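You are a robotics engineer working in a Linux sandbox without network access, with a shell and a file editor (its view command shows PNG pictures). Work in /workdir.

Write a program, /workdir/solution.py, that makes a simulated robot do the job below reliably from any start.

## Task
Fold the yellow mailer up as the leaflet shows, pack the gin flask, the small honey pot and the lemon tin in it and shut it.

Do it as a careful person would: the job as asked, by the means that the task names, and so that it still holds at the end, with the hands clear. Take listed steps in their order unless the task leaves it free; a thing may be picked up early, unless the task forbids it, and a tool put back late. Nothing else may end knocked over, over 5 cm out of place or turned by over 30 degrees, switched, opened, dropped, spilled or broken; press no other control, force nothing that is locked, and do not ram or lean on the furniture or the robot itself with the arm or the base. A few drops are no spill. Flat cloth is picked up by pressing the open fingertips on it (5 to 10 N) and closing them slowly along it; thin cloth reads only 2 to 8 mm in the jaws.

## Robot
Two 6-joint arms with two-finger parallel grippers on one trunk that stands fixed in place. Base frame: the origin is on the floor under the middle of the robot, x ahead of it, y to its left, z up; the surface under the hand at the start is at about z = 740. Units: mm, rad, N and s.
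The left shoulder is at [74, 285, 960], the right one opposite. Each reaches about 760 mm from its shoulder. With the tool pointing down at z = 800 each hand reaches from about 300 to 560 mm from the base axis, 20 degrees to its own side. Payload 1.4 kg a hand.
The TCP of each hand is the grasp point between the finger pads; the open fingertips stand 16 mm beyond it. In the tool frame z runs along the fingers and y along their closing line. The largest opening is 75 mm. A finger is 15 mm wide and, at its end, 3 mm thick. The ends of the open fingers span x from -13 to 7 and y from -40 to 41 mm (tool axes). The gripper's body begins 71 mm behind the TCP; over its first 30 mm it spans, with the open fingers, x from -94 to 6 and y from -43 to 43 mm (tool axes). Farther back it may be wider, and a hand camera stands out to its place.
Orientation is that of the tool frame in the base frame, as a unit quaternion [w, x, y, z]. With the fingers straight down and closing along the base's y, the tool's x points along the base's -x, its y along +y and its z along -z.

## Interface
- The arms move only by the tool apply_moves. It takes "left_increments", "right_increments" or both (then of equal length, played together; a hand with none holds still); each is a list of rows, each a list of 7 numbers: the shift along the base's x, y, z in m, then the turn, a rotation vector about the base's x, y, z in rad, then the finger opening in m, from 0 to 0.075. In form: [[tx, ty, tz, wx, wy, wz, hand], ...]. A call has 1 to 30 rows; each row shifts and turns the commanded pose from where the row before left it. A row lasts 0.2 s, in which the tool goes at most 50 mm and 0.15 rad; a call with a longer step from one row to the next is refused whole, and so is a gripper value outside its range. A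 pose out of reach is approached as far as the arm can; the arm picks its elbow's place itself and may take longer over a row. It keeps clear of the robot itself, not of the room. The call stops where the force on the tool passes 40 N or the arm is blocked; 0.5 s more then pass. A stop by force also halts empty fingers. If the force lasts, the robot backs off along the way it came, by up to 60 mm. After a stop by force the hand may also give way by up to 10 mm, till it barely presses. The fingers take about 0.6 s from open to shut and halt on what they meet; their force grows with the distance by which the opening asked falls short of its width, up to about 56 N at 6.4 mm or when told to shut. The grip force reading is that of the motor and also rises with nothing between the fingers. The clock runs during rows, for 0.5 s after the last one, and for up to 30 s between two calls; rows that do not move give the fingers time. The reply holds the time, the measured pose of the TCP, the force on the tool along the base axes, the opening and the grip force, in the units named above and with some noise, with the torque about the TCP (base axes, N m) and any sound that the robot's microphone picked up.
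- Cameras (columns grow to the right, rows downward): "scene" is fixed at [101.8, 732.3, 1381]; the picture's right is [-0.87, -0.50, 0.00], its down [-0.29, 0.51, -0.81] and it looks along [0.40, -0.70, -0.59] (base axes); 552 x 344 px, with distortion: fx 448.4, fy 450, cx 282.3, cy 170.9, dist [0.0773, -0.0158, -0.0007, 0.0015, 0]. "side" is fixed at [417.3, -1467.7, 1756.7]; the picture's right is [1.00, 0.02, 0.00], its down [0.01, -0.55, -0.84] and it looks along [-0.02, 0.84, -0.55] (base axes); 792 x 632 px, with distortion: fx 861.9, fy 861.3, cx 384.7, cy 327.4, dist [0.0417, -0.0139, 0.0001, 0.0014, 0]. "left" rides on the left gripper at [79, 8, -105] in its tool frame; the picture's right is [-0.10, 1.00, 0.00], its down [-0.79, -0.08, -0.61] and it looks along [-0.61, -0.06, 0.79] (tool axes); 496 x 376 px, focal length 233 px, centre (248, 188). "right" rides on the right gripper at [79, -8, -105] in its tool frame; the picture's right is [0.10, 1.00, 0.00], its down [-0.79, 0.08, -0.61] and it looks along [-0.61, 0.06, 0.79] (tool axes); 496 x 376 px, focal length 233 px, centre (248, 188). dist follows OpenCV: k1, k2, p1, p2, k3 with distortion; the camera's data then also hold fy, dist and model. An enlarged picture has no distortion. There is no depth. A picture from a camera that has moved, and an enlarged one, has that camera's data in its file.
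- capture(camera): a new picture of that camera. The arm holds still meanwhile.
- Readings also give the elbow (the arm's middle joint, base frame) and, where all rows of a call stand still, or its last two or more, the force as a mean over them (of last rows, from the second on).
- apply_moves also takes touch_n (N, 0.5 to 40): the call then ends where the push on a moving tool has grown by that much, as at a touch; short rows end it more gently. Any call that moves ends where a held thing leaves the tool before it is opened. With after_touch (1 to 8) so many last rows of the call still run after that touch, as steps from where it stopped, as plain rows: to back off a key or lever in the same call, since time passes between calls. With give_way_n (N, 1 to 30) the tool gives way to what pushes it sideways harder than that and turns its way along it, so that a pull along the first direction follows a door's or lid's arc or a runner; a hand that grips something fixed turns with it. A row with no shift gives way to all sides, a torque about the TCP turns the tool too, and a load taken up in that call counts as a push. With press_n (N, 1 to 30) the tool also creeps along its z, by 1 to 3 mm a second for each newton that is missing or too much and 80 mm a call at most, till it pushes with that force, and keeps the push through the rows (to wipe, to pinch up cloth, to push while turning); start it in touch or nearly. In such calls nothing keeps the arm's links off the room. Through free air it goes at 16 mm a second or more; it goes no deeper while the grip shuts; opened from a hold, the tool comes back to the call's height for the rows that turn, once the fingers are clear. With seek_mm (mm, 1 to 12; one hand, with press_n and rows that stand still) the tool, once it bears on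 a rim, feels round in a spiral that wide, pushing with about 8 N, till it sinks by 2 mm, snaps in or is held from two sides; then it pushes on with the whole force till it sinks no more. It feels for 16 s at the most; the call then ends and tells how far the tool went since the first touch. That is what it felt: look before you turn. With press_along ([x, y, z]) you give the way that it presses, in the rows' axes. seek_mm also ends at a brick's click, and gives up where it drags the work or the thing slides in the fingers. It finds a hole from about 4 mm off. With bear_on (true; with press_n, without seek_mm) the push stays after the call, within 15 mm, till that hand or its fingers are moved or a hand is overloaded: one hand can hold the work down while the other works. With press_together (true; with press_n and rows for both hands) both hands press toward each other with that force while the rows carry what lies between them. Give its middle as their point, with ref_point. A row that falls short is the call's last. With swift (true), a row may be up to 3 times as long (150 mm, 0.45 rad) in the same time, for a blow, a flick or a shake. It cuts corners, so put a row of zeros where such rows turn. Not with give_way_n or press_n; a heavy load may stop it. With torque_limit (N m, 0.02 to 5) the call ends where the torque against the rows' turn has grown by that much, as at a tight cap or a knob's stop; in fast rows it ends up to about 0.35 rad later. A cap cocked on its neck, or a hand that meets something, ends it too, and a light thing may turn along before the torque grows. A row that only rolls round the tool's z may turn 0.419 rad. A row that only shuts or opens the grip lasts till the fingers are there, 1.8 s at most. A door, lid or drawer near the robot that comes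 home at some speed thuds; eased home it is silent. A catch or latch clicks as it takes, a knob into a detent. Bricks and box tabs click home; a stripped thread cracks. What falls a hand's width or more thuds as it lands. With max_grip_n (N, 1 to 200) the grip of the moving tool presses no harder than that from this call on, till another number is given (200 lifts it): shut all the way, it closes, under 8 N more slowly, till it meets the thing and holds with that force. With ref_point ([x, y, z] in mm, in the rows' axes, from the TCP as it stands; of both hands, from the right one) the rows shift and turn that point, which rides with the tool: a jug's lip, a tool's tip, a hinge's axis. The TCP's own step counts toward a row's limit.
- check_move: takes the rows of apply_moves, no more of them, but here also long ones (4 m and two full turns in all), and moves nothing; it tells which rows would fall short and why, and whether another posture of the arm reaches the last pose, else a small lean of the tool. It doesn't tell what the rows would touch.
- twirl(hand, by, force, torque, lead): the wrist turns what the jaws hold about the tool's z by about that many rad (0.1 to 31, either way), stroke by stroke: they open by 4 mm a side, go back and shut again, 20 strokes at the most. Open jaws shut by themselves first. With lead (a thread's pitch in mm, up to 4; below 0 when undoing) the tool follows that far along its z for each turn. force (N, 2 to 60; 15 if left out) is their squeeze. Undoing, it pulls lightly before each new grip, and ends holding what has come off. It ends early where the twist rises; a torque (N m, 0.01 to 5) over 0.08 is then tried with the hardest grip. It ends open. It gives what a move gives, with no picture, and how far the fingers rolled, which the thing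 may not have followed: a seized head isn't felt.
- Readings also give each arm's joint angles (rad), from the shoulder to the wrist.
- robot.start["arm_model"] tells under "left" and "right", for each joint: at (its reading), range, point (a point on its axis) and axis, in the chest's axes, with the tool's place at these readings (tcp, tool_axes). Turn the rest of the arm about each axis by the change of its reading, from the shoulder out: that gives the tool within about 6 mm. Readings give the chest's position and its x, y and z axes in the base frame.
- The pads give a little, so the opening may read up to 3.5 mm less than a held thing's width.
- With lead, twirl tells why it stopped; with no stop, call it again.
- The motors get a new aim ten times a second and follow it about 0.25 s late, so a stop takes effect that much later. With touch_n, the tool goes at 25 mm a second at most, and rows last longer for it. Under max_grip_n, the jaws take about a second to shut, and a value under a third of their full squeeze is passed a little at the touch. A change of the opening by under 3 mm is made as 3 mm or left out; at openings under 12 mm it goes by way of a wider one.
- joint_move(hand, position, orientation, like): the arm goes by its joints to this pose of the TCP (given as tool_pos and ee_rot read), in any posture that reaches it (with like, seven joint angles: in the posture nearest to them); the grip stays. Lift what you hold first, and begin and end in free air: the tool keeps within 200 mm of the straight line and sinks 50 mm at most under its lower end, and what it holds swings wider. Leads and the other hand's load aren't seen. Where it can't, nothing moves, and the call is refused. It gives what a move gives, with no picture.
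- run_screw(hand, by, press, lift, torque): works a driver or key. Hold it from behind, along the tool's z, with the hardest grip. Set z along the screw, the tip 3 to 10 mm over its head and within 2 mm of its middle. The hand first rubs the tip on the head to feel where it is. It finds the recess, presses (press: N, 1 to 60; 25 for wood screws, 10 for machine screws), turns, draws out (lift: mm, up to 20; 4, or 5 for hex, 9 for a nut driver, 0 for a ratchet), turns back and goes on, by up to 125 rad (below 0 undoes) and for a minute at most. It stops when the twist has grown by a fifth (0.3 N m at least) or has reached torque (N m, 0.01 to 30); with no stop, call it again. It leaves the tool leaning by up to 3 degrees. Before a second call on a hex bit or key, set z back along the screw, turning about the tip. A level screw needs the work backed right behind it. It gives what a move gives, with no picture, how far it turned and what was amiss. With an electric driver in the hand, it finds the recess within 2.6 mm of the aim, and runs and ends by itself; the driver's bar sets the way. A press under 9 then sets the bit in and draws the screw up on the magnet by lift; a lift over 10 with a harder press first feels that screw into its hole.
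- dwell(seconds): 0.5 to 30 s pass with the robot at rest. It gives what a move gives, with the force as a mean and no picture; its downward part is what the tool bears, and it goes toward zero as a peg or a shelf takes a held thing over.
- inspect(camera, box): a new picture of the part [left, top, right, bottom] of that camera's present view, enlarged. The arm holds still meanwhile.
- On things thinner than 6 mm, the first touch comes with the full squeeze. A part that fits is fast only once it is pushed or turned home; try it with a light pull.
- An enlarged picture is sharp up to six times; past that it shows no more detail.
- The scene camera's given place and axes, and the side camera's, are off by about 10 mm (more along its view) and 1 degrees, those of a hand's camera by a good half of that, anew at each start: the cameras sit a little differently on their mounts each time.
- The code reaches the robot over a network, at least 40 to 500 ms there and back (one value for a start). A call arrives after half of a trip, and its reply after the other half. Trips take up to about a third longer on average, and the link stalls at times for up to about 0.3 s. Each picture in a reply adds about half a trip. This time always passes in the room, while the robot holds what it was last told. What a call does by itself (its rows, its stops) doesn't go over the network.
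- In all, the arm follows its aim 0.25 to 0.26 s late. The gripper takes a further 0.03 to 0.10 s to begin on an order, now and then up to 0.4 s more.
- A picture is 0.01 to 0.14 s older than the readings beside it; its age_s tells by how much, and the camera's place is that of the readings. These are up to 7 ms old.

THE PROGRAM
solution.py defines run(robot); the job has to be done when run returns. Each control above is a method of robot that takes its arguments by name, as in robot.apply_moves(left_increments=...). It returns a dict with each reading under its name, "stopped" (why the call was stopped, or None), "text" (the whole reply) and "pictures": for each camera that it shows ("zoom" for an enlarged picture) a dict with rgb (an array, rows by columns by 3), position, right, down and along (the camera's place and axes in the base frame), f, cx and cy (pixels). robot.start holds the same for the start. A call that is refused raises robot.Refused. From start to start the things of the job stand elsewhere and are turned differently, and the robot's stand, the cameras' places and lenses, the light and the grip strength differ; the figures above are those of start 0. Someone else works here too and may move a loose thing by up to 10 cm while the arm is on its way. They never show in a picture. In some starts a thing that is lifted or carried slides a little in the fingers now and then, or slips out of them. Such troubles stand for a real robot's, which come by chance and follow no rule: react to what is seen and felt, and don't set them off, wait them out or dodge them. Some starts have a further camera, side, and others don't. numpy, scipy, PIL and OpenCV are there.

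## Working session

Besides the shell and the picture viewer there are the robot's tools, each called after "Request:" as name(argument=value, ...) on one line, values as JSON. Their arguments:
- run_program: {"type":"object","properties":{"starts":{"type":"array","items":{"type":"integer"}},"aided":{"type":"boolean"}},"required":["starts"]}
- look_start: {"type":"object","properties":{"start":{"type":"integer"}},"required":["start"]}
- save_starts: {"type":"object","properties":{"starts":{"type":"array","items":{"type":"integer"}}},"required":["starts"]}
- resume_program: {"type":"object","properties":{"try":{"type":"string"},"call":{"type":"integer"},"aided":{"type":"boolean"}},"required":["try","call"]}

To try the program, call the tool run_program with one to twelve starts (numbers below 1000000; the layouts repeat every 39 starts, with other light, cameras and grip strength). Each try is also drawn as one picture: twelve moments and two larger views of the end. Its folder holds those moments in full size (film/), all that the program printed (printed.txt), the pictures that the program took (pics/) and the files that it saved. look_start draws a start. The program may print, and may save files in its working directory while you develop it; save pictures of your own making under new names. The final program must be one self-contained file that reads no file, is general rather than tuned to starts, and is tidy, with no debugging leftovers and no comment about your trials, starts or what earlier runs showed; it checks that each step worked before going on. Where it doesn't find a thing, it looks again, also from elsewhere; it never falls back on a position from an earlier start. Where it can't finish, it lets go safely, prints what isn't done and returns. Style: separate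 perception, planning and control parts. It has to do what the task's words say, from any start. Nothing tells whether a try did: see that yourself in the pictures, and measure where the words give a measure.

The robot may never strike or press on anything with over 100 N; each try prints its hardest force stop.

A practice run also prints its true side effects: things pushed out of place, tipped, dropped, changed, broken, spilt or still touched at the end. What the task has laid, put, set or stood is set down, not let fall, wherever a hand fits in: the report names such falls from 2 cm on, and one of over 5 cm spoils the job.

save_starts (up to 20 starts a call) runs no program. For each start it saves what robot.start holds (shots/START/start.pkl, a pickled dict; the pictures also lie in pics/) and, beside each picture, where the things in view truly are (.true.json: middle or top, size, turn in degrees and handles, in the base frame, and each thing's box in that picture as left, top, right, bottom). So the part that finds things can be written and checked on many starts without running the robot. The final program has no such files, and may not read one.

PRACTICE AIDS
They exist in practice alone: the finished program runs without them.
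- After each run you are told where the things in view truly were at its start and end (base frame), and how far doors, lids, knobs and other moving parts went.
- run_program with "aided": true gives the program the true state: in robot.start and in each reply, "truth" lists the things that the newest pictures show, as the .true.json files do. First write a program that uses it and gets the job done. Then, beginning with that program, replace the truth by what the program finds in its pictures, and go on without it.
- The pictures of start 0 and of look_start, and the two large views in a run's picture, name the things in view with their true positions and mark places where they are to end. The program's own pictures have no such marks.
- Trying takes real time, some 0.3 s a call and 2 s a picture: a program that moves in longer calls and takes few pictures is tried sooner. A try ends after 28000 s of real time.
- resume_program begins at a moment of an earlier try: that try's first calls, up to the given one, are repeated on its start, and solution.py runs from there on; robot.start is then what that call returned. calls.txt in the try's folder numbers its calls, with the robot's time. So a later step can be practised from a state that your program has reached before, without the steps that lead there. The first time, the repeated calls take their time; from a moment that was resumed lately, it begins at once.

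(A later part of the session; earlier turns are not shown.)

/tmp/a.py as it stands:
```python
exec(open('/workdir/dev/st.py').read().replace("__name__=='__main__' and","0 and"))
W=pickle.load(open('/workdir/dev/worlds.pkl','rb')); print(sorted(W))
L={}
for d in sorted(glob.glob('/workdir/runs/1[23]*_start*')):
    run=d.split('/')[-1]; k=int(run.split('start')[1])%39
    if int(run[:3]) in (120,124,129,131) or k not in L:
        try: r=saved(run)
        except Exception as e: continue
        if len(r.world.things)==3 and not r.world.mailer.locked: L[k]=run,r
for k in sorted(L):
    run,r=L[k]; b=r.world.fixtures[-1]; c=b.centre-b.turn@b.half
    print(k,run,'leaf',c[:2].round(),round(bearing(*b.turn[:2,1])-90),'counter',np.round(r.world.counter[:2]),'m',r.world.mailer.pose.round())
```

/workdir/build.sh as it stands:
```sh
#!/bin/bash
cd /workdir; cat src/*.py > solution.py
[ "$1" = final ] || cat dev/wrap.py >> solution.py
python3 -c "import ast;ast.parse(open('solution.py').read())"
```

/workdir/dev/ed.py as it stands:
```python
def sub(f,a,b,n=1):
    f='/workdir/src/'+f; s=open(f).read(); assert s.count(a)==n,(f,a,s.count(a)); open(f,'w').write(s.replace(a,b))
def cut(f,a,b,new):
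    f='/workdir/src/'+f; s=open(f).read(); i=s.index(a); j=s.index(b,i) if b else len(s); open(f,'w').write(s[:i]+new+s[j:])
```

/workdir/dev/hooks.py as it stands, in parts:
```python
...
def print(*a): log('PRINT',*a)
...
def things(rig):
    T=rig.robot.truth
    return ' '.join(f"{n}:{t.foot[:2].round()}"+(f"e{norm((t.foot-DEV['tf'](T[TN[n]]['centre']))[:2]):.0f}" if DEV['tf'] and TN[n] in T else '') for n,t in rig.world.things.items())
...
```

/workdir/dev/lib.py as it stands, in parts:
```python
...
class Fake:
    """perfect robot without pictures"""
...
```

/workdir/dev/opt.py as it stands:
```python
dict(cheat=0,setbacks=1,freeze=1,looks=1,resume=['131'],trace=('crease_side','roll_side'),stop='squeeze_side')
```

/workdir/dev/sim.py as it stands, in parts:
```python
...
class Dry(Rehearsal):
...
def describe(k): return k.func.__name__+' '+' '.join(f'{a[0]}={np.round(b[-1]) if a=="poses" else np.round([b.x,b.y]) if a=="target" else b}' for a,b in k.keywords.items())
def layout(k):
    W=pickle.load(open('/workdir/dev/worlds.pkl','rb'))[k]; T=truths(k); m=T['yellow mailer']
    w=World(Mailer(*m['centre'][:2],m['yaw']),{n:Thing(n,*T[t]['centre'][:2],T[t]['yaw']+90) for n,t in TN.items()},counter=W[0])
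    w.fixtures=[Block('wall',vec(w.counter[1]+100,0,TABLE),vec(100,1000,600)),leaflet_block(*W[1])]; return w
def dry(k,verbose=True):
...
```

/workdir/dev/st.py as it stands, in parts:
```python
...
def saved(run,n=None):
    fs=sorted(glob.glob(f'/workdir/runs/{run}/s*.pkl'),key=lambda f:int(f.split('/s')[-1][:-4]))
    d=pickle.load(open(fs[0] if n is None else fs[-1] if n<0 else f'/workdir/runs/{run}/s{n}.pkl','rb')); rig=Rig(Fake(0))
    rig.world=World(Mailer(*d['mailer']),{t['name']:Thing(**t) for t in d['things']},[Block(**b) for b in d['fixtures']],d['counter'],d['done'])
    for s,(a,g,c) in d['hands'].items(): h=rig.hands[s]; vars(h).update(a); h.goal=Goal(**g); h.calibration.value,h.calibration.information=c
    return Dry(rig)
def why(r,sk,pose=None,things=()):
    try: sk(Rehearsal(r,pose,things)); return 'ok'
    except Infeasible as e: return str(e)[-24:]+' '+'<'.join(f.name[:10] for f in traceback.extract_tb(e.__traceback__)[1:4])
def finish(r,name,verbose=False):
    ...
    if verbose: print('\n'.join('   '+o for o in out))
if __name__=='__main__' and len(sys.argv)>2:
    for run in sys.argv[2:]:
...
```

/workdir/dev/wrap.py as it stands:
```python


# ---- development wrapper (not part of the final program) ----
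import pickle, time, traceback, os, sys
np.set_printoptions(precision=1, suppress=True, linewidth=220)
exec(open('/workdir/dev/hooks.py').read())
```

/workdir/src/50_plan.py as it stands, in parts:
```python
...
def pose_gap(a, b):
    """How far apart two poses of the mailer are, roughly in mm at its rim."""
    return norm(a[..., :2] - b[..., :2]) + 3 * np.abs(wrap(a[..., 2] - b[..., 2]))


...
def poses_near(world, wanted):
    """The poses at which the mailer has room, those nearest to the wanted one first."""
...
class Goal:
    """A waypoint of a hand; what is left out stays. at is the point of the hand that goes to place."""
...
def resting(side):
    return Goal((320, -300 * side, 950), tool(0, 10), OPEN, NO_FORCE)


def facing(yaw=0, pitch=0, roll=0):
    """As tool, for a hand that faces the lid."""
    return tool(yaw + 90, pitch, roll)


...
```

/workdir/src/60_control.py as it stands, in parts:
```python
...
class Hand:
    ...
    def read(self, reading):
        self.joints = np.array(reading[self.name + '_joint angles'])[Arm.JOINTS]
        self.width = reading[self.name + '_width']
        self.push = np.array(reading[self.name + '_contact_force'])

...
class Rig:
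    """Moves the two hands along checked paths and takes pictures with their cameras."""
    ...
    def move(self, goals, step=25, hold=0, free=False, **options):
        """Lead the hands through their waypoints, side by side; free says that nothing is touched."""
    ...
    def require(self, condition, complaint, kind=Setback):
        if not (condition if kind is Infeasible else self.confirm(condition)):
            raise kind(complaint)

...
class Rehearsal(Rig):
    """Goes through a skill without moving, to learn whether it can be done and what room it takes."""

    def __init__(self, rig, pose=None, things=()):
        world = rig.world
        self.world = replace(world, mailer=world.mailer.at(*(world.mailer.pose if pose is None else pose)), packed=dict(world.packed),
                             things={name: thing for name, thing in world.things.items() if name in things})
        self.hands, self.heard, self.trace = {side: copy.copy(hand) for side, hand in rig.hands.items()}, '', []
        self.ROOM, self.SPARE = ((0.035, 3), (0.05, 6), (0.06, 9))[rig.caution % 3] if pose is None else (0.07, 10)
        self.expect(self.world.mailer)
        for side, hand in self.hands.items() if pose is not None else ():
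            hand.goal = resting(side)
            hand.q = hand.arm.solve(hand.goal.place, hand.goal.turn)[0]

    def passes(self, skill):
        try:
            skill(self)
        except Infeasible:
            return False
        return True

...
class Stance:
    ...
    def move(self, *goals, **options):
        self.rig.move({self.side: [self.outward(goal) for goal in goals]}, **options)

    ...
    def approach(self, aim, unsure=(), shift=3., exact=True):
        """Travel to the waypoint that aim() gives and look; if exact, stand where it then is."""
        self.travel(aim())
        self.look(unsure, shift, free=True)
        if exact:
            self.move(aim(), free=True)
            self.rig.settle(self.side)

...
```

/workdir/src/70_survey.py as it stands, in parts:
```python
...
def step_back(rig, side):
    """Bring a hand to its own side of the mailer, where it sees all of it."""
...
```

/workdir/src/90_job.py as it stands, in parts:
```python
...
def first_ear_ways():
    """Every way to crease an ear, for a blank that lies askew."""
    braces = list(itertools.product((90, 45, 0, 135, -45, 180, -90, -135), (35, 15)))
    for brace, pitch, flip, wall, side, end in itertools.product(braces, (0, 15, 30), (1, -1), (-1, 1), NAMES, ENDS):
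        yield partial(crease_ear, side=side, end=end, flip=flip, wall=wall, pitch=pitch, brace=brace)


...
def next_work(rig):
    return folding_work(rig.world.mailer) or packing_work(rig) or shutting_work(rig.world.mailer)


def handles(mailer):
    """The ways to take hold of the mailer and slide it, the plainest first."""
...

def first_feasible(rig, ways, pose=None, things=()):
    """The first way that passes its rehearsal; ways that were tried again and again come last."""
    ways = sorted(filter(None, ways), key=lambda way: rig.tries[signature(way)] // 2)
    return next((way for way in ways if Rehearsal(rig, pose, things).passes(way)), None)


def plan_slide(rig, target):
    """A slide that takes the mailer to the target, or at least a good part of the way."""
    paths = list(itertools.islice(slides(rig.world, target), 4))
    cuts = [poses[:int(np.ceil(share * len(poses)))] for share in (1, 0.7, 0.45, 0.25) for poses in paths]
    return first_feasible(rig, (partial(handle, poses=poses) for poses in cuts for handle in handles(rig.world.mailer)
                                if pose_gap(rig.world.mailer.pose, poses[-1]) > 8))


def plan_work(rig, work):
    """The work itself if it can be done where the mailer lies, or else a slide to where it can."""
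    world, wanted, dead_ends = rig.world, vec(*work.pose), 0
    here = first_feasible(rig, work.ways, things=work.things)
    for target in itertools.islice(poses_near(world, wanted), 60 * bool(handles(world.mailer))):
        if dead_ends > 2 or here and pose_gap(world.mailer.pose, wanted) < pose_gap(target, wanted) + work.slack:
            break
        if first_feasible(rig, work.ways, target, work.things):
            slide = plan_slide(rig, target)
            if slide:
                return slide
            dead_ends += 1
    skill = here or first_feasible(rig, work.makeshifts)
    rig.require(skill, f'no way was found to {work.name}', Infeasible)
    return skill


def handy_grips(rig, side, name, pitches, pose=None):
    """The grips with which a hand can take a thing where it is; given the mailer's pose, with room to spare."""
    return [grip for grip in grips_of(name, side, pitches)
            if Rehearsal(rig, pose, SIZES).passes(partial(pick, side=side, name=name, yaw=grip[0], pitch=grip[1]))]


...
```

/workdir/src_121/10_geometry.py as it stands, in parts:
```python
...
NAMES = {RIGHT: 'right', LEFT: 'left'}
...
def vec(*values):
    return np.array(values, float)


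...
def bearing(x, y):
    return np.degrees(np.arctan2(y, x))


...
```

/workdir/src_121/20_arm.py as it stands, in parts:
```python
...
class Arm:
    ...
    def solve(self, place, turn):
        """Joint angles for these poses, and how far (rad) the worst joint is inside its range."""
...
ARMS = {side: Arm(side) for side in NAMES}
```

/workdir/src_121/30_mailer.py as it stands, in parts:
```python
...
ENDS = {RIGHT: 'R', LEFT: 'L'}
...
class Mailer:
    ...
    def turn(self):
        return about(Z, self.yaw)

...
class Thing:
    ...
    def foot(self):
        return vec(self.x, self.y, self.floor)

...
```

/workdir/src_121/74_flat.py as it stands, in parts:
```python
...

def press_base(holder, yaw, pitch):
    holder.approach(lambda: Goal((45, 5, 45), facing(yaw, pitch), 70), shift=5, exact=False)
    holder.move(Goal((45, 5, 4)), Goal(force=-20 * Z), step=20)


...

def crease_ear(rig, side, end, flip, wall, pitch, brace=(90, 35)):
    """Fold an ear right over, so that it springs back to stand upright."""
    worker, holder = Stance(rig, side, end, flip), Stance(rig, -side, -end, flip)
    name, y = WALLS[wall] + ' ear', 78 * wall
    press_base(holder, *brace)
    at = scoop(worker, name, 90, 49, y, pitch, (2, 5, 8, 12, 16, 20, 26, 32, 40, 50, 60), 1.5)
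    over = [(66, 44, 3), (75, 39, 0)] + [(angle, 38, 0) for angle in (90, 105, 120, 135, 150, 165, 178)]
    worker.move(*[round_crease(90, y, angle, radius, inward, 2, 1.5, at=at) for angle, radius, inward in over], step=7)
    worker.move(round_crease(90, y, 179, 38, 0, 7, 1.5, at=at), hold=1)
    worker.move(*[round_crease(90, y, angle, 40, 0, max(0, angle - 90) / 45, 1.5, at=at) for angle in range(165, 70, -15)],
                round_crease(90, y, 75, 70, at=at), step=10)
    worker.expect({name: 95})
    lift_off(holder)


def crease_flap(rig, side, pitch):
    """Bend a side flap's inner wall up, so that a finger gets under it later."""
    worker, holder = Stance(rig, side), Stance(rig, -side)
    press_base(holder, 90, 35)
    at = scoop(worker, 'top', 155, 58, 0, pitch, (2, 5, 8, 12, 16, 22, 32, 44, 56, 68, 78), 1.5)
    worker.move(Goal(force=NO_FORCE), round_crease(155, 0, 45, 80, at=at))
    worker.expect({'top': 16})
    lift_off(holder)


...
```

```bash
cd /workdir && cat >> /tmp/a.py <<'E'
for k,(run,r) in L.items():
    b=r.world.fixtures[-1]; c=b.centre-b.turn@b.half
    if k not in W: W[k]=(r.world.counter,(c[0],c[1],bearing(*b.turn[:2,1])-90))
pickle.dump(W,open('/workdir/dev/worlds.pkl','wb')); print(sorted(W)); print(W[35],W[38],W[12])
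E
OMP_NUM_THREADS=1 python3 /tmp/a.py 2>&1 | tail -2 | cut -c1-400; cat src/76_walls.py
```

```text
[0, 1, 2, 3, 4, 5, 6, 7, 8, 9, 10, 11, 12, 13, 14, 15, 16, 17, 18, 19, 20, 21, 22, 23, 24, 25, 26, 27, 28, 29, 30, 31, 32, 33, 35, 37, 38]
((np.float64(150.0), np.float64(692.0), np.float64(-642.0), np.float64(501.0)), (np.float64(465.2670216305538), np.float64(83.03000037817566), np.float64(-1.3644739800167003))) ((np.float64(197.0), np.float64(737.0), np.float64(-561.0), np.float64(561.0)), (np.float64(534.4174390240435), np.float64(145.1594336098282), np.float64(-2.360046424969889))) ((np.float64(287.0), np.float64(832.0), np.floa

# ======================================================================================
# Skills: standing the walls and locking the sides
# ======================================================================================

FRONT_STROKES = ([(-20, 46), (-14, 94)], [(-8, 46), (-4, 94)], [(-14, 28), (-6, 61), (-4, 94)], [(-24, 28), (-16, 61), (-12, 94)])
SPLAY = 9
BACK_STROKES = ([(45, 43), (52, 90)], [(44, 26), (48, 60), (52, 90)])


def swing_wall(stance, wall, to, weight, splay=0.):
    """Turn a wall about its crease by the ear that the hand holds; splay turns the ear outward meanwhile."""
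    start, rise = stance.now, stance.angle(WALLS[wall])
    hinge = vec(90, 54 * wall, 0), vec(0, cos(rise), wall * sin(rise))
    shares = np.linspace(0, 1, int(abs(to - rise) / 6) + 2)[1:]
    stance.move(*[start.swung(*hinge, splay * min(2 * share, 1)).swung(hinge[0], wall * X, share * (to - rise), force=-weight * Z)
                  for share in shares], step=10)
    stance.expect({WALLS[wall]: to, WALLS[wall] + ' ear': 90 - splay})


def relay(stance, wall, strokes, **last_grip):
    """Raise a wall by its ears in strokes (the hand's pitch and the wall's angle at the end), the hands taking turns.

    The given stance makes the last grip; its stroke is left to the caller.
    """
    strokes = [(pitch, to) for pitch, to in strokes[:-1] if to > stance.angle(WALLS[wall]) + 8] + strokes[-1:]
    turns, before = (stance, Stance(stance.rig, -stance.side)), None
    for left, (pitch, to) in zip(range(len(strokes) - 1, -1, -1), strokes):
        pinch_ear(turns[left % 2], wall, pitch - wall * (to - stance.angle(WALLS[wall])), **({} if left else last_grip))
        if before:
            before.release(28, 48)
        if left:
            before = turns[left % 2]
            swing_wall(before, wall, to, 4)
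            before.look({WALLS[wall]: 5}, shift=8)


def crease_front_wall(rig, side, strokes):
    """Fold the front wall right up and let it spring back half way."""
    stance = Stance(rig, side)
    relay(stance, -1, strokes)
    swing_wall(stance, -1, 94, 5)
    swing_wall(stance, -1, 58, 0)
    stance.release(28, 55)
    stance.expect({'front': 45})


def stand_walls(worker, holder, strokes, slant):
    """Stand both walls up. The holder ends holding a back ear, and the front wall's ear wedged beside it.

    The back wall stays a shade short of upright, or the side wall's top would land on it.
    """
    relay(holder, 1, strokes, along=17.5, up=19)
    worker.approach(lambda: on_front_wall(worker.angle('front'), slant, 30).back(32), {'front': 5})
    worker.move(on_front_wall(worker.angle('front'), slant), step=12)
    worker.pinch(0.8, 5.5, 'the front wall')
    worker.move(*[on_front_wall(rise, slant) for rise in np.linspace(worker.angle('front'), 89, 7)[1:]], step=8)
    worker.expect({'front': 90})
    swing_wall(holder, 1, 89.5, 4, SPLAY)
    holder.move(Goal(force=-12 * Z))
    worker.release(40, 40)
    worker.look({'front': 12})
    worker.rig.require(worker.angle('front') > 80, 'the front wall did not stay up')
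    if worker.angle('back') > 89.6:
        holder.move(holder.now.swung(54 * Y, X, 88.5 - worker.angle('back')))
        holder.expect({'back': 88.5})


def crease_side(worker):
    """Stand the outer wall up and bend its top over, from under the inner wall; let it spring back."""
    def step(outer, top, inner, radius, roll):
        place, direction = on_inner_wall(outer, top, inner, radius)
        return outer_tip_at(place, roll, 44), direction

    worker.approach(lambda: outer_tip_at((232, 0, 34), 42, 44), shift=1.5, exact=False)
    worker.move(outer_tip_at((226, 0, 5), 42, 44), free=True)
    worker.rig.settle(worker.side)
    worker.move(outer_tip_at((208, 0, 5), 42, 44), step(0, 14, 0, 42, 42)[0], step=6)
    rising = [(0, 14, 0, 42, 42), (10, 36, 3, 39, 42), (45, 42, 6, 36, 35), (90, 48, 8, 36, 25), (92, 92, 10, 36, 15)]
    worker.follow([step(*key) for key in between(rising, (1, 2, 2, 2))], 0.3)
    falling = between([(92, 90, 10, 36, 15), (42, 35, 0, 36, 35)], [6])
    worker.move(*[step(*key)[0] for key in falling], Goal(force=NO_FORCE), step=15)
    worker.move(worker.now.back(45))
    worker.expect({'outer': 46, 'top': 45, 'inner': 3})


def roll_side(worker):
    """With a finger on either side, roll the inner wall over the ears and squeeze it home."""
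    def inside(*shape):
        return on_inner_wall(*shape, 2.5)[0]

    def lead(*shape, **rest):
        return astride_wall(inside(*shape, 34) + (48, 0, -34), inside(*shape, 34), **rest)

    def shape():
        return vec(*map(worker.angle, ('outer', 'top', 'inner')))

    worker.approach(lambda: lead(*shape() - (10, 8, 4)).moved(30 * Z), dict(outer=7, top=9, inner=7), 1, exact=False)
    worker.move(lead(*shape() - (10, 8, 4)), free=True)
    worker.rig.settle(worker.side)
    worker.move(*[lead(*key, force=(-1, 0, -1)) for key in between([shape(), (88, 80, max(6, shape()[2]))], [3])], step=6)
    rolling = [(32, 3, 85, 6, 26), (32, 5, 97, 8, 24), (28, 3, 97, 25, 32), (26, 2, 97, 40, 40), (22, 2, 95, 58, 43)]
    for height, weight, *key in rolling:
        if key[1] >= min(shape()[2], 58):
            worker.move(astride_wall((95, 0, height), inside(90, *key), force=(-1, 0, -weight)), step=6)
    worker.expect({'outer': 52, 'top': 46, 'inner': 58})
    worker.rig.heard = ''
    worker.rig.require(norm(worker.lag()) < 20, 'the inner wall did not roll over')
    worker.rig.require(any(squeeze_side(worker, grip) for grip in (10, 15, 19, 12)), 'the tabs did not click')
    worker.expect(LOCKED)
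    mailer = worker.rig.world.mailer
    worker.rig.expect(replace(mailer, locked=(*mailer.locked, worker.end)))
    worker.move(Goal((90, -10, 45), facing(0, 30), 26), Goal((90, -10, 78)))


def squeeze_side(worker, grip):
    """Squeeze the two walls together and bear down on them; tells whether the tabs clicked."""
    def clicked():
        return worker.rig.confirm('click' in worker.rig.heard)

    worker.move(outer_tip_at((97, 0, 18), -5, 26, force=NO_FORCE), hold=2, max_grip_n=200)
    worker.move(outer_tip_at((97, 0, 18), -5, 14), hold=1)
    worker.move(Goal(width=0), hold=3)
    worker.move(Goal(width=0), hold=3, max_grip_n=grip)
    for weight in np.linspace(8, 11 + grip, 4):
        if not clicked():
            worker.move(Goal(force=-weight * Z), hold=1)
    worker.move(Goal(force=NO_FORCE), max_grip_n=200)
    worker.move(Goal(width=26), hold=3)
    return clicked()


def pinch_side(holder, pitch=46):
    holder.approach(lambda: Goal((90, -12, 36), facing(0, pitch), 30).back(45))
    holder.move(Goal((90, -12, 36)), step=12)
    holder.pinch(6, 12, 'a side wall')


def lock_first_side(rig, side, strokes, slant):
    worker, holder = Stance(rig, side), Stance(rig, -side)
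    stand_walls(worker, holder, strokes, slant)
    if worker.angle('outer') < 25:
        crease_side(worker)
    roll_side(worker)
    holder.move(holder.now.swung(vec(90, 54, 0), Z, -SPLAY - 3, force=NO_FORCE), step=5)
    holder.expect({'back ear': 90})
    holder.release(18, 48)


def lock_second_side(rig, side):
    worker, holder = Stance(rig, side), Stance(rig, -side)
    pinch_side(holder)
    holder.move(Goal(force=-5 * Z))
    if worker.angle('outer') < 25:
        worker.approach(lambda: Goal((115, -20, 60), leaning(25, 35), 0), shift=1.5, exact=False)
        pokes = [(x, y, 28) for y in (-20, 18) for x in (110, 80, 110)]
        worker.move(*map(Goal, pokes), Goal((125, 0, 60)), step=12)
        crease_side(worker)
    roll_side(worker)
    holder.release(30, 50)


def slide_by_front(rig, side, end, pitch, poses):
    stance, grip = Stance(rig, side, end), Goal((52, -54, 46), facing(90, pitch), 26)
    rest(rig, -side)
    stance.approach(lambda: grip.back(45))
    stance.move(grip, step=12)
    stance.pinch(0.8, 5.5, 'the front wall')
    drag(stance, poses)
    stance.release(20, 45)


def slide_by_side(rig, side, end, pitch, poses):
    stance = Stance(rig, side, end)
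    rest(rig, -side)
    pinch_side(stance, pitch)
    drag(stance, poses)
    stance.release(30, 45)
```

```bash
cd /workdir && cat > /tmp/a.py <<'E'
exec(open('/workdir/dev/st.py').read().replace("__name__=='__main__' and","0 and"))
r=saved('131_start64',114); finish(r,'x',True)
w=next_work(r); print(w.name, r.world.mailer.locked, why(r,w.ways[0]))
C=collections.Counter()
for t in itertools.islice(poses_near(r.world,vec(*w.pose)),400):
    y=why(r,w.ways[0],t); C[y]+=1
    if y=='ok' and C[y]<6: print(t,sum(C.values()))
print(C)
E
OMP_NUM_THREADS=1 python3 /tmp/a.py 2>&1 | cut -c1-900
```

```text
x cpu 3 n 8 sl 2 pk 0 [ 390. -125.  -80.] FAIL lock the second side: no way was found to lock the second side plan<plan_work<require
   crease_flap s=1 p=0
   crease_flap s=-1 p=0
   slide_by_ear s=1 e=1 f=1 w=-1 p=10 p=[ 370. -150.  -90.]
   crease_ear s=-1 e=-1 f=1 w=1 p=15
   slide_by_ear s=1 e=1 f=1 w=-1 p=10 p=[ 390. -125.  -80.]
   crease_front_wall s=1 s=[(-24, 28), (-16, 61), (-12, 94)]
   lock_first_side s=1 s=[(45, 43), (52, 90)] s=42
   FAIL lock the second side: no way was found to lock the second side plan<plan_work<require
lock the second side (1,) robot with its left hand lock_secon<crease_sid<move
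[ 410. -175.  -90.] 81
[ 410. -200.  -90.] 119
[ 430. -200.  -90.] 134
[ 430. -175.  -80.] 145
[ 450. -175.  -80.] 165
Counter({'he left hand has no room lock_secon<approach<travel': 106, 'e right hand has no room lock_secon<pinch_side<approach': 105, 'he left hand has no room lock_secon<crease_sid<approach': 64, 'e left hand cannot reach lock_secon<approach<travel': 15, 'e left hand cannot reach lock_secon<crease_sid<follow': 14, 'robot with its left hand lock_secon<crease_sid<move': 10, 'xture with its left hand lock_secon<move<move': 9, 'ok': 8, 'e left hand cannot reach lock_secon<move<move': 7, 'e left hand cannot reach lock_secon<roll_side<move': 6, ' right hand cannot reach lock_secon<pinch_side<approach': 5, 'xture with its left hand lock_secon<crease_sid<move': 4, 'e left hand cannot reach lock_secon<crease_sid<approach': 2, 'would meet the other arm lock_secon<crease_sid<follow': 2, 'f reach of its left hand lock_secon<roll_side<move': 1, 'e left hand cannot reach lock_secon<roll_side<<genexpr>
```

```bash
cd /workdir && cat > /tmp/e.py <<'E'
exec(open('/workdir/dev/ed.py').read())
sub('90_job.py',"60 * bool(handles(world.mailer))","(60 if here else 240) * bool(handles(world.mailer))")
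E
python3 /tmp/e.py; ./build.sh; sed -n 14,30p dev/sim.py; (OMP_NUM_THREADS=1 timeout 570 python3 dev/sim.py q 0 1 2 3 4 5 6 7 8 9 10 11 12 13 14 15 16 17 18 > /tmp/o1 2>&1 & OMP_NUM_THREADS=1 timeout 570 python3 dev/sim.py q 19 20 21 22 23 24 25 26 27 28 29 30 31 32 33 35 37 38 > /tmp/o2 2>&1; wait); cat /tmp/o1 /tmp/o2 | cut -c1-170
```

```text
def dry(k,verbose=True):
    r=Rig(Fake(k)); r.world=layout(k); r=Dry(r); out=[]; t0=time.time()
    for s in NAMES: r.hands[s].goal=resting(s); r.hands[s].q=ARMS[s].solve(resting(s).place,resting(s).turn)[0]
    for i in range(60):
        for s in NAMES: step_back(r,s)
        w=next_work(r)
        if not w: break
        t=time.time()
        try: sk=plan(r,w); out.append(describe(sk)+' %.1fs'%(time.time()-t)); sk(r)
        except Setback as e: out.append('FAIL '+w.name+' '+str(e)+str([(f.name,f.lineno) for f in traceback.extract_tb(e.__traceback__)][1:])); break
    print(k,'rows',r.rows,'cpu %.0f'%(time.time()-t0),'n',len(out),'slides',sum('slide' in o for o in out),'parks',sum('park' in o for o in out),r.world.mailer.pose,out[-1] if 'FAIL' in out[-1] else '')
    if verbose: print('\n'.join('   '+o for o in out))
    return r
if __name__=='__main__':
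    for k in map(int,sys.argv[2:]): dry(k,sys.argv[1]=='v')
0 rows 5751 cpu 6 n 23 slides 4 parks 1 [402.   0. -90.] 
1 rows 5663 cpu 6 n 23 slides 4 parks 1 [402.   0. -90.] 
2 rows 5674 cpu 6 n 23 slides 4 parks 1 [402.   0. -90.] 
3 rows 6003 cpu 8 n 24 slides 6 parks 0 [402.   0. -90.] 
4 rows 5662 cpu 6 n 23 slides 4 parks 1 [402.   0. -90.] 
5 rows 6038 cpu 7 n 25 slides 6 parks 1 [402.   0. -90.] 
6 rows 6175 cpu 17 n 26 slides 7 parks 1 [402.   0. -90.] 
7 rows 5978 cpu 9 n 25 slides 6 parks 1 [402.   0. 270.] 
8 rows 5617 cpu 6 n 23 slides 4 parks 1 [402.   0. -90.] 
9 rows 5670 cpu 6 n 23 slides 4 parks 1 [402.   0. -90.] 
10 rows 5770 cpu 7 n 24 slides 4 parks 2 [402.   0. -90.] 
11 rows 5885 cpu 7 n 25 slides 5 parks 2 [402.   0. -90.] 
12 rows 5620 cpu 6 n 23 slides 4 parks 1 [402.   0. -90.] 
13 rows 5710 cpu 6 n 24 slides 4 parks 2 [402.   0. -90.] 
14 rows 5867 cpu 6 n 24 slides 4 parks 2 [402.   0. -90.] 
15 rows 6081 cpu 12 n 25 slides 6 parks 1 [402.   0. -90.] 
16 rows 5763 cpu 7 n 24 slides 4 parks 2 [402.   0. -90.] 
17 rows 5736 cpu 6 n 23 slides 4 parks 1 [402.   0. -90.] 
18 rows 5897 cpu 7 n 24 slides 5 parks 1 [402.   0. -90.] 
19 rows 5820 cpu 7 n 24 slides 5 parks 1 [402.   0. 270.] 
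20 rows 5869 cpu 6 n 24 slides 5 parks 1 [402.   0. -90.] 
21 rows 5714 cpu 6 n 23 slides 5 parks 0 [402.   0. -90.] 
22 rows 5874 cpu 7 n 24 slides 4 parks 2 [402.   0. -90.] 
23 rows 6553 cpu 10 n 27 slides 7 parks 2 [402.   0. -90.] 
24 rows 6701 cpu 14 n 29 slides 9 parks 2 [402. -50. -90.] 
25 rows 6216 cpu 10 n 25 slides 7 parks 0 [402. -50. -90.] 
26 rows 5665 cpu 6 n 23 slides 4 parks 1 [402.   0. -90.] 
27 rows 5914 cpu 9 n 24 slides 5 parks 1 [402.   0. -90.] 
28 rows 5670 cpu 6 n 23 slides 4 parks 1 [402.   0. -90.] 
29 rows 5849 cpu 7 n 25 slides 6 parks 1 [402.   0. -90.] 
30 rows 5672 cpu 6 n 23 slides 4 parks 1 [402.   0. -90.] 
31 rows 6384 cpu 8 n 28 slides 7 parks 3 [402.   0. -90.] 
32 rows 5801 cpu 8 n 24 slides 5 parks 1 [402.   0. 270.] 
33 rows 6290 cpu 10 n 26 slides 7 parks 1 [402.   0. 270.] 
35 rows 30 cpu 2 n 1 slides 0 parks 0 [ 234. -167.  -88.] FAIL crease the first ear no way was found to crease the first ear[('plan', 2657), ('plan_work', 2629), ('requir
37 rows 5470 cpu 6 n 22 slides 4 parks 0 [402.   0. -90.] 
38 rows 5704 cpu 6 n 23 slides 4 parks 1 [402.   0. -90.] 
```

```bash
cd /workdir && cat > /tmp/a.py <<'E'
exec(open('/workdir/dev/st.py').read().replace("__name__=='__main__' and","0 and"))
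r=Rig(Fake(35)); r.world=layout(35); r=Dry(r)
for s in NAMES: r.hands[s].goal=resting(s); r.hands[s].q=ARMS[s].solve(resting(s).place,resting(s).turn)[0]
for s in NAMES: step_back(r,s)
print({n:t.foot.round() for n,t in r.world.things.items()})
C=collections.Counter()
for w in first_ear_ways():
    k=w.keywords; C[k['side'],k['end']*1,k['wall']*k['flip'],k['flip'],why(r,w)]+=1
for k in sorted(C):
    if k[2]==1 and k[3]==1 or 'scoop' in k[4] and k[2]==1: print(k,C[k])
E
OMP_NUM_THREADS=1 python3 /tmp/a.py 2>&1 | cut -c1-200; sed -n 213,398p src/50_plan.py | grep -n "def facing" -A12
```

```text
{'flask': array([378., 203., 740.]), 'pot': array([ 451., -296.,  740.]), 'tin': array([ 462., -382.,  740.])}
(-1, -1, 1, 1, ' right hand cannot reach crease_ear<press_base<approach') 21
(-1, -1, 1, 1, 'e right hand has no room crease_ear<press_base<approach') 18
(-1, -1, 1, 1, 'obot with its right hand crease_ear<press_base<move') 9
(-1, 1, 1, 1, ' right hand cannot reach crease_ear<press_base<approach') 18
(-1, 1, 1, 1, 'e right hand has no room crease_ear<press_base<approach') 12
(-1, 1, 1, 1, 'obot with its right hand crease_ear<press_base<move') 18
(1, -1, 1, 1, 'e left hand cannot reach crease_ear<press_base<approach') 30
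(1, -1, 1, 1, 'he left hand has no room crease_ear<press_base<approach') 9
(1, -1, 1, 1, 'robot with its left hand crease_ear<press_base<move') 9
(1, 1, 1, 1, 'e left hand cannot reach crease_ear<press_base<approach') 18
(1, 1, 1, 1, 'he left hand has no room crease_ear<press_base<approach') 9
(1, 1, 1, 1, 'robot with its left hand crease_ear<press_base<move') 21
80:def facing(yaw=0, pitch=0, roll=0):
81-    """As tool, for a hand that faces the lid."""
82-    return tool(yaw + 90, pitch, roll)
83-
84-
85-def leaning(pitch, roll):
86-    return about(Y, roll) @ facing(0, pitch)
87-
88-
89-def on_panel(name, angles, point, along, camera, **rest):
90-    """Fingertips at a point of a panel's flat coordinates, with the fingers and the camera in its plane."""
91-    turn, origin = folded(name, angles)
92-    return Goal(origin + turn @ vec(*point), turn @ axes(vec(*along, 0), vec(*camera, 0)), **rest)
```

```bash
cd /workdir && cat > /tmp/e.py <<'E'
exec(open('/workdir/dev/ed.py').read())
sub('74_flat.py',"""def press_base(holder, yaw, pitch):
    holder.approach(lambda: Goal((45, 5, 45), facing(yaw, pitch), 70), shift=5, exact=False)
    holder.move(Goal((45, 5, 4)), Goal(force=-20 * Z), step=20)""","""def press_base(holder, yaw=90, pitch=35, y=5):
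    holder.approach(lambda: Goal((45, y, 45), facing(yaw, pitch), 70), shift=5, exact=False)
    holder.move(Goal((45, y, 4)), Goal(force=-20 * Z), step=20)""")
sub('74_flat.py',"pitch, brace=(90, 35)):","pitch, brace=()):")
sub('74_flat.py',"press_base(holder, 90, 35)","press_base(holder)")
sub('90_job.py',"""    braces = list(itertools.product((90, 45, 0, 135, -45, 180, -90, -135), (35, 15)))
    for brace, pitch, flip, wall, side, end in itertools.product(braces, (0, 15, 30), (1, -1), (-1, 1), NAMES, ENDS):
        yield partial(crease_ear, side=side, end=end, flip=flip, wall=wall, pitch=pitch, brace=brace)""","""    braces = list(itertools.product((5, 75), (90, 45, 0, 135, -45, 180, -90, -135), (35, 15)))
    for (y, *brace), pitch, flip, wall, side, end in itertools.product(braces, (0, 15, 30), (1, -1), (-1, 1), NAMES, ENDS):
        yield partial(crease_ear, side=side, end=end, flip=flip, wall=wall, pitch=pitch, brace=(*brace, y * wall))""")
E
python3 /tmp/e.py; ./build.sh;  OMP_NUM_THREADS=1 timeout 570 python3 dev/sim.py v 35 | cut -c1-170 | head -14
```

```text
35 rows 2281 cpu 28 n 13 slides 3 parks 2 [390. -75. -90.] FAIL lock the first side no way was found to lock the first side[('plan', 2657), ('plan_work', 2629), ('require
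   park s=1 n=pot g=(np.float64(15.0), 10) t=[ 355. -400.] y=15.0 2.1s
   crease_ear s=1 e=1 f=1 w=1 p=0 b=(90, 35, 75) 1.8s
   slide_by_ear s=1 e=1 f=1 w=1 p=10 p=[390. -75. -90.] 0.1s
   crease_ear s=1 e=1 f=1 w=-1 p=0 0.1s
   crease_ear s=-1 e=-1 f=1 w=-1 p=0 0.1s
   crease_flap s=1 p=0 0.1s
   crease_flap s=-1 p=0 0.1s
   park s=-1 n=flask g=(0, 10) t=[355. 375.] y=0 0.3s
   slide_by_ear s=1 e=1 f=1 w=-1 p=10 p=[350. -75. -90.] 0.2s
   crease_ear s=-1 e=-1 f=1 w=1 p=15 0.1s
   slide_by_ear s=-1 e=-1 f=1 w=-1 p=10 p=[390. -75. -90.] 0.3s
   crease_front_wall s=1 s=[(-24, 28), (-16, 61), (-12, 94)] 0.2s
   FAIL lock the first side no way was found to lock the first side[('plan', 2657), ('plan_work', 2629), ('require', 1653)]
```

```bash
cd /workdir && cat > /tmp/a.py <<'E'
exec(open('/workdir/dev/st.py').read().replace("__name__=='__main__' and","0 and"))
r=dry(35,False)
w=next_work(r); print(w.name, r.world.mailer.locked, collections.Counter(why(r,k) for k in w.ways))
C=collections.Counter()
for i,t in enumerate(itertools.islice(poses_near(r.world,vec(*w.pose)),240)):
  for k in w.ways:
    y=why(r,k,t); C[y]+=1
    if y=='ok' and C[y]<8: print(t,i,describe(k)[:40],bool(plan_slide(r,t)))
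for k,v in C.most_common(12): print(v,k)
print(C['ok'])
E
OMP_NUM_THREADS=1 python3 /tmp/a.py 2>&1 | cut -c1-700
```

```text
35 rows 2281 cpu 27 n 13 slides 3 parks 2 [390. -75. -90.] FAIL lock the first side no way was found to lock the first side[('plan', 2657), ('plan_work', 2629), ('require', 1653)]
lock the first side () Counter({' right hand cannot reach lock_first<stand_wall<approach': 4, 'e left hand cannot reach lock_first<stand_wall<relay': 2, 'he left hand has no room lock_first<stand_wall<approach': 2})
636 e left hand cannot reach lock_first<stand_wall<relay
179  right hand cannot reach lock_first<stand_wall<approach
130 he left hand has no room lock_first<stand_wall<approach
46 robot with its left hand lock_first<stand_wall<relay
36 would meet the other arm lock_first<stand_wall<relay
22 obot with its right hand lock_first<stand_wall<relay
7 e right hand has no room lock_first<stand_wall<approach
4  right hand cannot reach lock_first<stand_wall<relay
2 e left hand cannot reach lock_first<stand_wall<approach
1 obot with its right hand lock_first<stand_wall<move
1 obot with its right hand lock_first<stand_wall<swing_wall
0
```

```bash
cd /workdir && grep -n "Rehearsal(" src/*.py && cat > /tmp/e.py <<'E'
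exec(open('/workdir/dev/ed.py').read())
sub('60_control.py','''    """Goes through a skill without moving, to learn whether it can be done and what room it takes."""

    def __init__(self, rig, pose=None, things=()):
''','''    """Goes through a skill without moving, to learn whether it can be done and what room it takes.

    Margins are wider for a pose that the mailer has yet to be slid to.
    """
    MARGINS = (0.035, 3), (0.05, 6), (0.07, 10)

    def __init__(self, rig, pose=None, things=(), caution=2):
''')
sub('60_control.py',"((0.035, 3), (0.05, 6), (0.06, 9))[rig.caution % 3] if pose is None else (0.07, 10)","self.MARGINS[rig.caution % 3 if pose is None else caution]")
sub('90_job.py',"def first_feasible(rig, ways, pose=None, things=()):","def first_feasible(rig, ways, **setting):")
sub('90_job.py',"Rehearsal(rig, pose, things).passes(way)","Rehearsal(rig, **setting).passes(way)")
cut('90_job.py',"def plan_work(rig, work):","def handy_grips",'''def plan_move(rig, work, gain, count, caution):
    """A slide to one of the best poses at which the work can be done, if that is better by the gain."""
    world, wanted, dead_ends = rig.world, vec(*work.pose), 0
    for target in itertools.islice(poses_near(world, wanted), count * bool(handles(world.mailer))):
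        if dead_ends > 2 or pose_gap(world.mailer.pose, wanted) < pose_gap(target, wanted) + gain:
            break
        if first_feasible(rig, work.ways, pose=target, things=work.things, caution=caution):
            slide = plan_slide(rig, target)
            if slide:
                return slide
            dead_ends += 1
    return None


def plan_work(rig, work):
    """The work itself if it can be done where the mailer lies, or else a slide to where it can."""
    here = first_feasible(rig, work.ways, things=work.things)
    if here:
        return plan_move(rig, work, work.slack, 60, 2) or here
    moves = (plan_move(rig, work, -np.inf, count, caution) for count, caution in ((120, 2), (240, 1), (240, 0)))
    skill = next(filter(None, moves), None) or first_feasible(rig, work.makeshifts)
    rig.require(skill, f'no way was found to {work.name}', Infeasible)
    return skill


''')
E
python3 /tmp/e.py; ./build.sh;  OMP_NUM_THREADS=1 timeout 570 python3 dev/sim.py v 35 | cut -c1-170 | tail -22; OMP_NUM_THREADS=1 timeout 570 python3 dev/sim.py q 25 24
```

```text
src/60_control.py:289:class Rehearsal(Rig):
src/90_job.py:59:        fetch = not grips and plan_parking(rig, name, Rehearsal(rig).swept())
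src/90_job.py:111:    return next((way for way in ways if Rehearsal(rig, pose, things).passes(way)), None)
src/90_job.py:142:            if Rehearsal(rig, pose, SIZES).passes(partial(pick, side=side, name=name, yaw=grip[0], pitch=grip[1]))]
src/90_job.py:156:                if ARMS[side].solve(handy.place, handy.turn)[1] > 0.15 and Rehearsal(rig, things=SIZES).passes(way):
src/90_job.py:165:    rehearsal = Rehearsal(rig, things=subjects)
   park s=-1 n=flask g=(0, 10) t=[355. 375.] y=0 0.3s
   slide_by_ear s=1 e=1 f=1 w=-1 p=10 p=[350. -75. -90.] 0.2s
   crease_ear s=-1 e=-1 f=1 w=1 p=15 0.1s
   slide_by_ear s=-1 e=-1 f=1 w=-1 p=10 p=[390. -75. -90.] 0.3s
   crease_front_wall s=1 s=[(-24, 28), (-16, 61), (-12, 94)] 0.2s
   slide_by_ear s=1 e=1 f=1 w=1 p=10 p=[ 390. -125.  -80.] 46.0s
   park s=1 n=tin g=(np.float64(15.0), 10) t=[ 380. -500.] y=15.0 3.1s
   lock_first_side s=1 s=[(45, 43), (52, 90)] s=42 2.9s
   slide_by_side s=1 e=1 p=46 p=[ 410. -125.  -90.] 1.4s
   lock_second_side s=-1 1.0s
   slide_by_side s=1 e=1 p=46 p=[395.   0. -45.] 0.2s
   pack_flask s=-1 g=(0, 10) 0.1s
   make_room s=-1 p=10 0.0s
   slide_by_side s=-1 e=-1 p=35 p=[ 395.    0. -120.] 0.3s
   pack_round s=1 n=pot g=(np.float64(15.0), 21) 0.1s
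   pack_round s=1 n=tin g=(np.float64(15.0), 26) 0.1s
   slide_by_side s=-1 e=-1 p=46 p=[402. -25. -90.] 0.1s
   twist_wings  0.1s
   twist_tuck s=1 0.1s
   fold_wing s=1 0.1s
   fold_wing s=-1 0.1s
   shut_lid s=1 s=35 t=14 0.2s
25 rows 6216 cpu 10 n 25 slides 7 parks 0 [402. -50. -90.] 
24 rows 6701 cpu 15 n 29 slides 9 parks 2 [402. -50. -90.] 
```

```bash
cd /workdir && echo "dict(cheat=0,setbacks=4,freeze=0,looks=0,resume=['131'],trace=('lower_lid','tuck_in'),until='x')" > dev/opt.py && ./build.sh
```

```text
(no output)
```

Request:
run_program(starts=[73,74,75,77,51,65,42,78,100,103,106,96], aided=true)

```text
start 73: the program ran to its end; ended at 1102 s after 525 calls; force stops 0; side effects: none; picture: runs/133_start73/film.png
truly, at the start (base frame, mm): yellow mailer middle [385.0, -103.0, 741.0], turned -74.0 degrees; gin flask middle [371.0, 342.0, 751.0], turned -63.0 degrees; yellow mailer inside top [389.0, -101.0, 743.0], turned -74.0 degrees; small honey pot middle [493.0, -355.0, 756.0], turned -174.0 degrees; lemon tin middle [539.0, -272.0, 749.0], turned -101.0 degrees; yellow mailer right front ear middle [339.0, -235.0, 741.0], turned to -0.0 degrees (shut 90.0, open 0.0); yellow mailer right outer wall middle [420.0, -220.0, 741.0], turned to -0.0 degrees (shut 90.0, open 0.0); yellow mailer left inner wall middle [333.0, 76.0, 741.0], turned to 0.0 degrees (shut 90.0, open 0.0); yellow mailer right wall top middle [429.0, -251.0, 741.0], turned to 0.0 degrees (shut 90.0, open 0.0); yellow mailer front wall middle [306.0, -126.0, 741.0], turned to 0.0 degrees (shut 90.0, open 0.0); yellow mailer left wall top middle [342.0, 46.0, 741.0], turned to 0.0 degrees (shut 90.0, open 0.0); yellow mailer left front ear middle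 [275.0, -17.0, 741.0], turned to -0.0 degrees (shut 90.0, open 0.0); yellow mailer right inner wall middle [438.0, -282.0, 741.0], turned to 0.0 degrees (shut 90.0, open 0.0); yellow mailer left outer wall middle [351.0, 15.0, 741.0], turned to -0.0 degrees (shut 90.0, open 0.0); yellow mailer right back ear middle [496.0, -189.0, 741.0], turned to 0.0 degrees (shut 90.0, open 0.0); yellow mailer left back ear middle [432.0, 29.0, 741.0], turned to 0.0 degrees (shut 90.0, open 0.0)
truly, at the end (base frame, mm): yellow mailer middle [426.0, 0.0, 741.0], turned -99.0 degrees; gin flask middle [371.0, 342.0, 751.0], turned -63.0 degrees; yellow mailer inside top [430.0, -1.0, 743.0], turned -99.0 degrees; small honey pot middle [493.0, -355.0, 756.0], turned -174.0 degrees; lemon tin middle [539.0, -272.0, 749.0], turned -101.0 degrees; yellow mailer right front ear middle [358.0, -84.0, 778.0], turned to 80.7 degrees (shut 90.0, open 0.0); yellow mailer left front ear middle [387.0, 96.0, 778.0], turned to 92.2 degrees (shut 90.0, open 0.0); yellow mailer left inner wall middle [451.0, 150.0, 786.0], turned to 69.8 degrees (shut 90.0, open 0.0); yellow mailer right inner wall middle [397.0, -182.0, 755.0], turned to 14.1 degrees (shut 90.0, open 0.0); yellow mailer right back ear middle [466.0, -102.0, 778.0], turned to 78.6 degrees (shut 90.0, open 0.0); yellow mailer right wall top middle [401.0, -153.0, 743.0], turned to 9.3 degrees (shut 90.0, open 0.0); yellow mailer right lid wing middle [537.0, -123.0, 823.0], turned to 0.0 degrees (shut 90.0, open 0.0); yellow mailer right outer wall middle [407.0, -121.0, 742.0], turned to 0.5 degrees (shut 90.0, open 0.0); yellow mailer left wall top middle [451.0, 151.0, 756.0], turned to 14.8 degrees (shut 90.0, open 0.0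); yellow mailer left outer wall middle [446.0, 120.0, 748.0], turned to 13.2 degrees (shut 90.0, open 0.0); yellow mailer front wall middle [354.0, 12.0, 763.0], turned to 49.1 degrees (shut 90.0, open 0.0)
truly, parts that move: yellow mailer right front ear turns from 90 (shut) to 0 (open) degrees: -0 at the start, -0 to 172 on the way, 80.7 at the end; yellow mailer right outer wall turns from 90 (shut) to 0 (open) degrees: -0 at the start, -0.1 to 1.5 on the way, 0.5 at the end; yellow mailer left inner wall turns from 90 (shut) to 0 (open) degrees: 0 at the start, -0.5 to 127.4 on the way, 69.8 at the end; yellow mailer right wall top turns from 90 (shut) to 0 (open) degrees: 0 at the start, 0 to 27 on the way, 9.3 at the end; yellow mailer front wall turns from 90 (shut) to 0 (open) degrees: 0 at the start, -0.1 to 92.5 on the way, 49.1 at the end; yellow mailer left wall top turns from 90 (shut) to 0 (open) degrees: 0 at the start, 0 to 60.6 on the way, 14.8 at the end; yellow mailer left front ear turns from 90 (shut) to 0 (open) degrees: -0 at the start, -0 to 172 on the way, 92.2 at the end; yellow mailer right inner wall turns from 90 (shut) to 0 (open) degrees: 0 at the start, 0 to 38.5 on the way, 14.1 at the end

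start 74: the program ran to its end; ended at 194 s after 94 calls; force stops 0; side effects: none; picture: runs/133_start74/film.png
truly, at the start (base frame, mm): yellow mailer middle [234.0, -167.0, 742.0], turned -88.0 degrees; gin flask middle [378.0, 203.0, 751.0], turned -49.0 degrees; yellow mailer inside top [238.0, -167.0, 743.0], turned -88.0 degrees; small honey pot middle [451.0, -296.0, 757.0], turned 111.0 degrees; lemon tin middle [462.0, -382.0, 749.0], turned -125.0 degrees; yellow mailer right wall top middle [240.0, -321.0, 742.0], turned to -0.0 degrees (shut 90.0, open 0.0); yellow mailer right inner wall middle [241.0, -353.0, 742.0], turned to -0.0 degrees (shut 90.0, open 0.0); yellow mailer left back ear middle [312.0, -50.0, 742.0], turned to 0.0 degrees (shut 90.0, open 0.0); yellow mailer right outer wall middle [239.0, -289.0, 742.0], turned to -0.0 degrees (shut 90.0, open 0.0); yellow mailer left outer wall middle [230.0, -44.0, 742.0], turned to -0.0 degrees (shut 90.0, open 0.0); yellow mailer left wall top middle [229.0, -12.0, 742.0], turned to -0.0 degrees (shut 90.0, open 0.0); yellow mailer left inner wall middle [228.0, 20.0, 742.0], turned to -0.0 degrees (shut 90.0, open 0.0); yellow mailer right back ear middle [320.0, -277.0, 742.0], turned to -0.0 degrees (shut 90.0, open 0.0); yellow mailer right front ear middle [157.0, -283.0, 741.0], turned to 0.0 degrees (shut 90.0, open 0.0); yellow mailer left lid wing middle [396.0, -58.0, 742.0], turned to 0.0 degrees (shut 90.0, open 0.0); yellow mailer left front ear middle [149.0, -56.0, 741.0], turned to 0.0 degrees (shut 90.0, open 0.0)
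truly, at the end (base frame, mm): yellow mailer middle [234.0, -166.0, 742.0], turned -88.0 degrees; gin flask middle [378.0, 203.0, 751.0], turned -49.0 degrees; yellow mailer inside top [238.0, -166.0, 743.0], turned -88.0 degrees; small honey pot middle [373.0, -435.0, 756.0], turned 110.0 degrees; lemon tin middle [462.0, -382.0, 749.0], turned -125.0 degrees; yellow mailer right back ear middle [319.0, -277.0, 742.0], turned to -0.0 degrees (shut 90.0, open 0.0); yellow mailer right wall top middle [239.0, -321.0, 741.0], turned to -0.0 degrees (shut 90.0, open 0.0); yellow mailer right outer wall middle [238.0, -289.0, 741.0], turned to -0.0 degrees (shut 90.0, open 0.0); yellow mailer left wall top middle [229.0, -12.0, 742.0], turned to -0.0 degrees (shut 90.0, open 0.0); yellow mailer left front ear middle [148.0, -56.0, 741.0], turned to 0.0 degrees (shut 90.0, open 0.0); yellow mailer right inner wall middle [240.0, -353.0, 741.0], turned to -0.0 degrees (shut 90.0, open 0.0); yellow mailer left inner wall middle [227.0, 20.0, 742.0], turned to -0.0 degrees (shut 90.0, open 0.0); yellow mailer left outer wall middle [230.0, -44.0, 742.0], turned to -0.0 degrees (shut 90.0, open 0.0); yellow mailer right lid wing middle [402.0, -264.0, 741.0], turned to -0.0 degrees (shut 90.0, open 0.0); yellow mailer back wall middle [317.0, -164.0, 742.0], turned to 0.0 degrees (shut 90.0, open 0.0); yellow mailer left back ear middle [312.0, -50.0, 742.0], turned to 0.0 degrees (shut 90.0, open 0.0)
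truly, parts that move: yellow mailer right wall top turns from 90 (shut) to 0 (open) degrees: -0 at the start, -0 to -0 on the way, -0 at the end; yellow mailer right inner wall turns from 90 (shut) to 0 (open) degrees: -0 at the start, -0 to -0 on the way, -0 at the end; yellow mailer left back ear turns from 90 (shut) to 0 (open) degrees: 0 at the start, 0 to 0 on the way, 0 at the end; yellow mailer right outer wall turns from 90 (shut) to 0 (open) degrees: -0 at the start, -0 to -0 on the way, -0 at the end; yellow mailer left outer wall turns from 90 (shut) to 0 (open) degrees: -0 at the start, -0 to -0 on the way, -0 at the end; yellow mailer left wall top turns from 90 (shut) to 0 (open) degrees: -0 at the start, -0 to -0 on the way, -0 at the end; yellow mailer left inner wall turns from 90 (shut) to 0 (open) degrees: -0 at the start, -0 to -0 on the way, -0 at the end; yellow mailer right back ear turns from 90 (shut) to 0 (open) degrees: -0 at the start, -0 to -0 on the way, -0 at the end

start 75: the program ran to its end; ended at 1240 s after 489 calls; force stops 0; side effects: none; picture: runs/133_start75/film.png
truly, at the start (base frame, mm): yellow mailer middle [371.0, 23.0, 741.0], turned 156.0 degrees; gin flask middle [309.0, 296.0, 751.0], turned -167.0 degrees; yellow mailer inside top [370.0, 19.0, 743.0], turned 156.0 degrees; small honey pot middle [376.0, -388.0, 756.0], turned 73.0 degrees; lemon tin middle [468.0, -287.0, 749.0], turned -69.0 degrees; yellow mailer right front ear middle [300.0, 143.0, 741.0], turned to -0.0 degrees (shut 90.0, open 0.0); yellow mailer tuck flap middle [274.0, -199.0, 741.0], turned to -0.0 degrees (shut 90.0, open 0.0); yellow mailer right outer wall middle [259.0, 72.0, 741.0], turned to -0.0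 degrees (shut 90.0, open 0.0); yellow mailer front wall middle [404.0, 99.0, 741.0], turned to 0.0 degrees (shut 90.0, open 0.0); yellow mailer right wall top middle [229.0, 85.0, 741.0], turned to -0.0 degrees (shut 90.0, open 0.0); yellow mailer left lid wing middle [399.0, -170.0, 741.0], turned to 0.0 degrees (shut 90.0, open 0.0); yellow mailer lid middle [305.0, -128.0, 741.0], turned to -0.0 degrees (shut 90.0, open 0.0); yellow mailer right inner wall middle [200.0, 98.0, 741.0], turned to -0.0 degrees (shut 90.0, open 0.0); yellow mailer right back ear middle [234.0, -6.0, 741.0], turned to 0.0 degrees (shut 90.0, open 0.0); yellow mailer back wall middle [338.0, -53.0, 741.0], turned to -0.0 degrees (shut 90.0, open 0.0); yellow mailer right lid wing middle [210.0, -87.0, 741.0], turned to 0.0 degrees (shut 90.0, open 0.0)
truly, at the end (base frame, mm): yellow mailer middle [434.0, 5.0, 741.0], turned -67.0 degrees; gin flask middle [309.0, 296.0, 751.0], turned -167.0 degrees; yellow mailer inside top [438.0, 6.0, 743.0], turned -67.0 degrees; small honey pot middle [376.0, -388.0, 756.0], turned 73.0 degrees; lemon tin middle [472.0, -413.0, 749.0], turned -68.0 degrees; yellow mailer left lid wing middle [514.0, 151.0, 822.0], turned to 0.2 degrees (shut 90.0, open 0.0); yellow mailer right front ear middle [418.0, -101.0, 778.0], turned to 87.4 degrees (shut 90.0, open 0.0); yellow mailer left front ear middle [345.0, 70.0, 777.0], turned to 77.0 degrees (shut 90.0, open 0.0); yellow mailer left back ear middle [449.0, 115.0, 777.0], turned to 76.8 degrees (shut 90.0, open 0.0); yellow mailer left inner wall middle [362.0, 176.0, 751.0], turned to 7.3 degrees (shut 90.0, open 0.0); yellow mailer right inner wall middle [475.0, -90.0, 805.0], turned to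 71.7 degrees (shut 90.0, open 0.0); yellow mailer left wall top middle [374.0, 147.0, 743.0], turned to 8.1 degrees (shut 90.0, open 0.0); yellow mailer right wall top middle [485.0, -114.0, 791.0], turned to 34.0 degrees (shut 90.0, open 0.0); yellow mailer left outer wall middle [387.0, 118.0, 742.0], turned to 0.5 degrees (shut 90.0, open 0.0); yellow mailer front wall middle [366.0, -24.0, 762.0], turned to 46.2 degrees (shut 90.0, open 0.0); yellow mailer right outer wall middle [478.0, -98.0, 764.0], turned to 51.8 degrees (shut 90.0, open 0.0)
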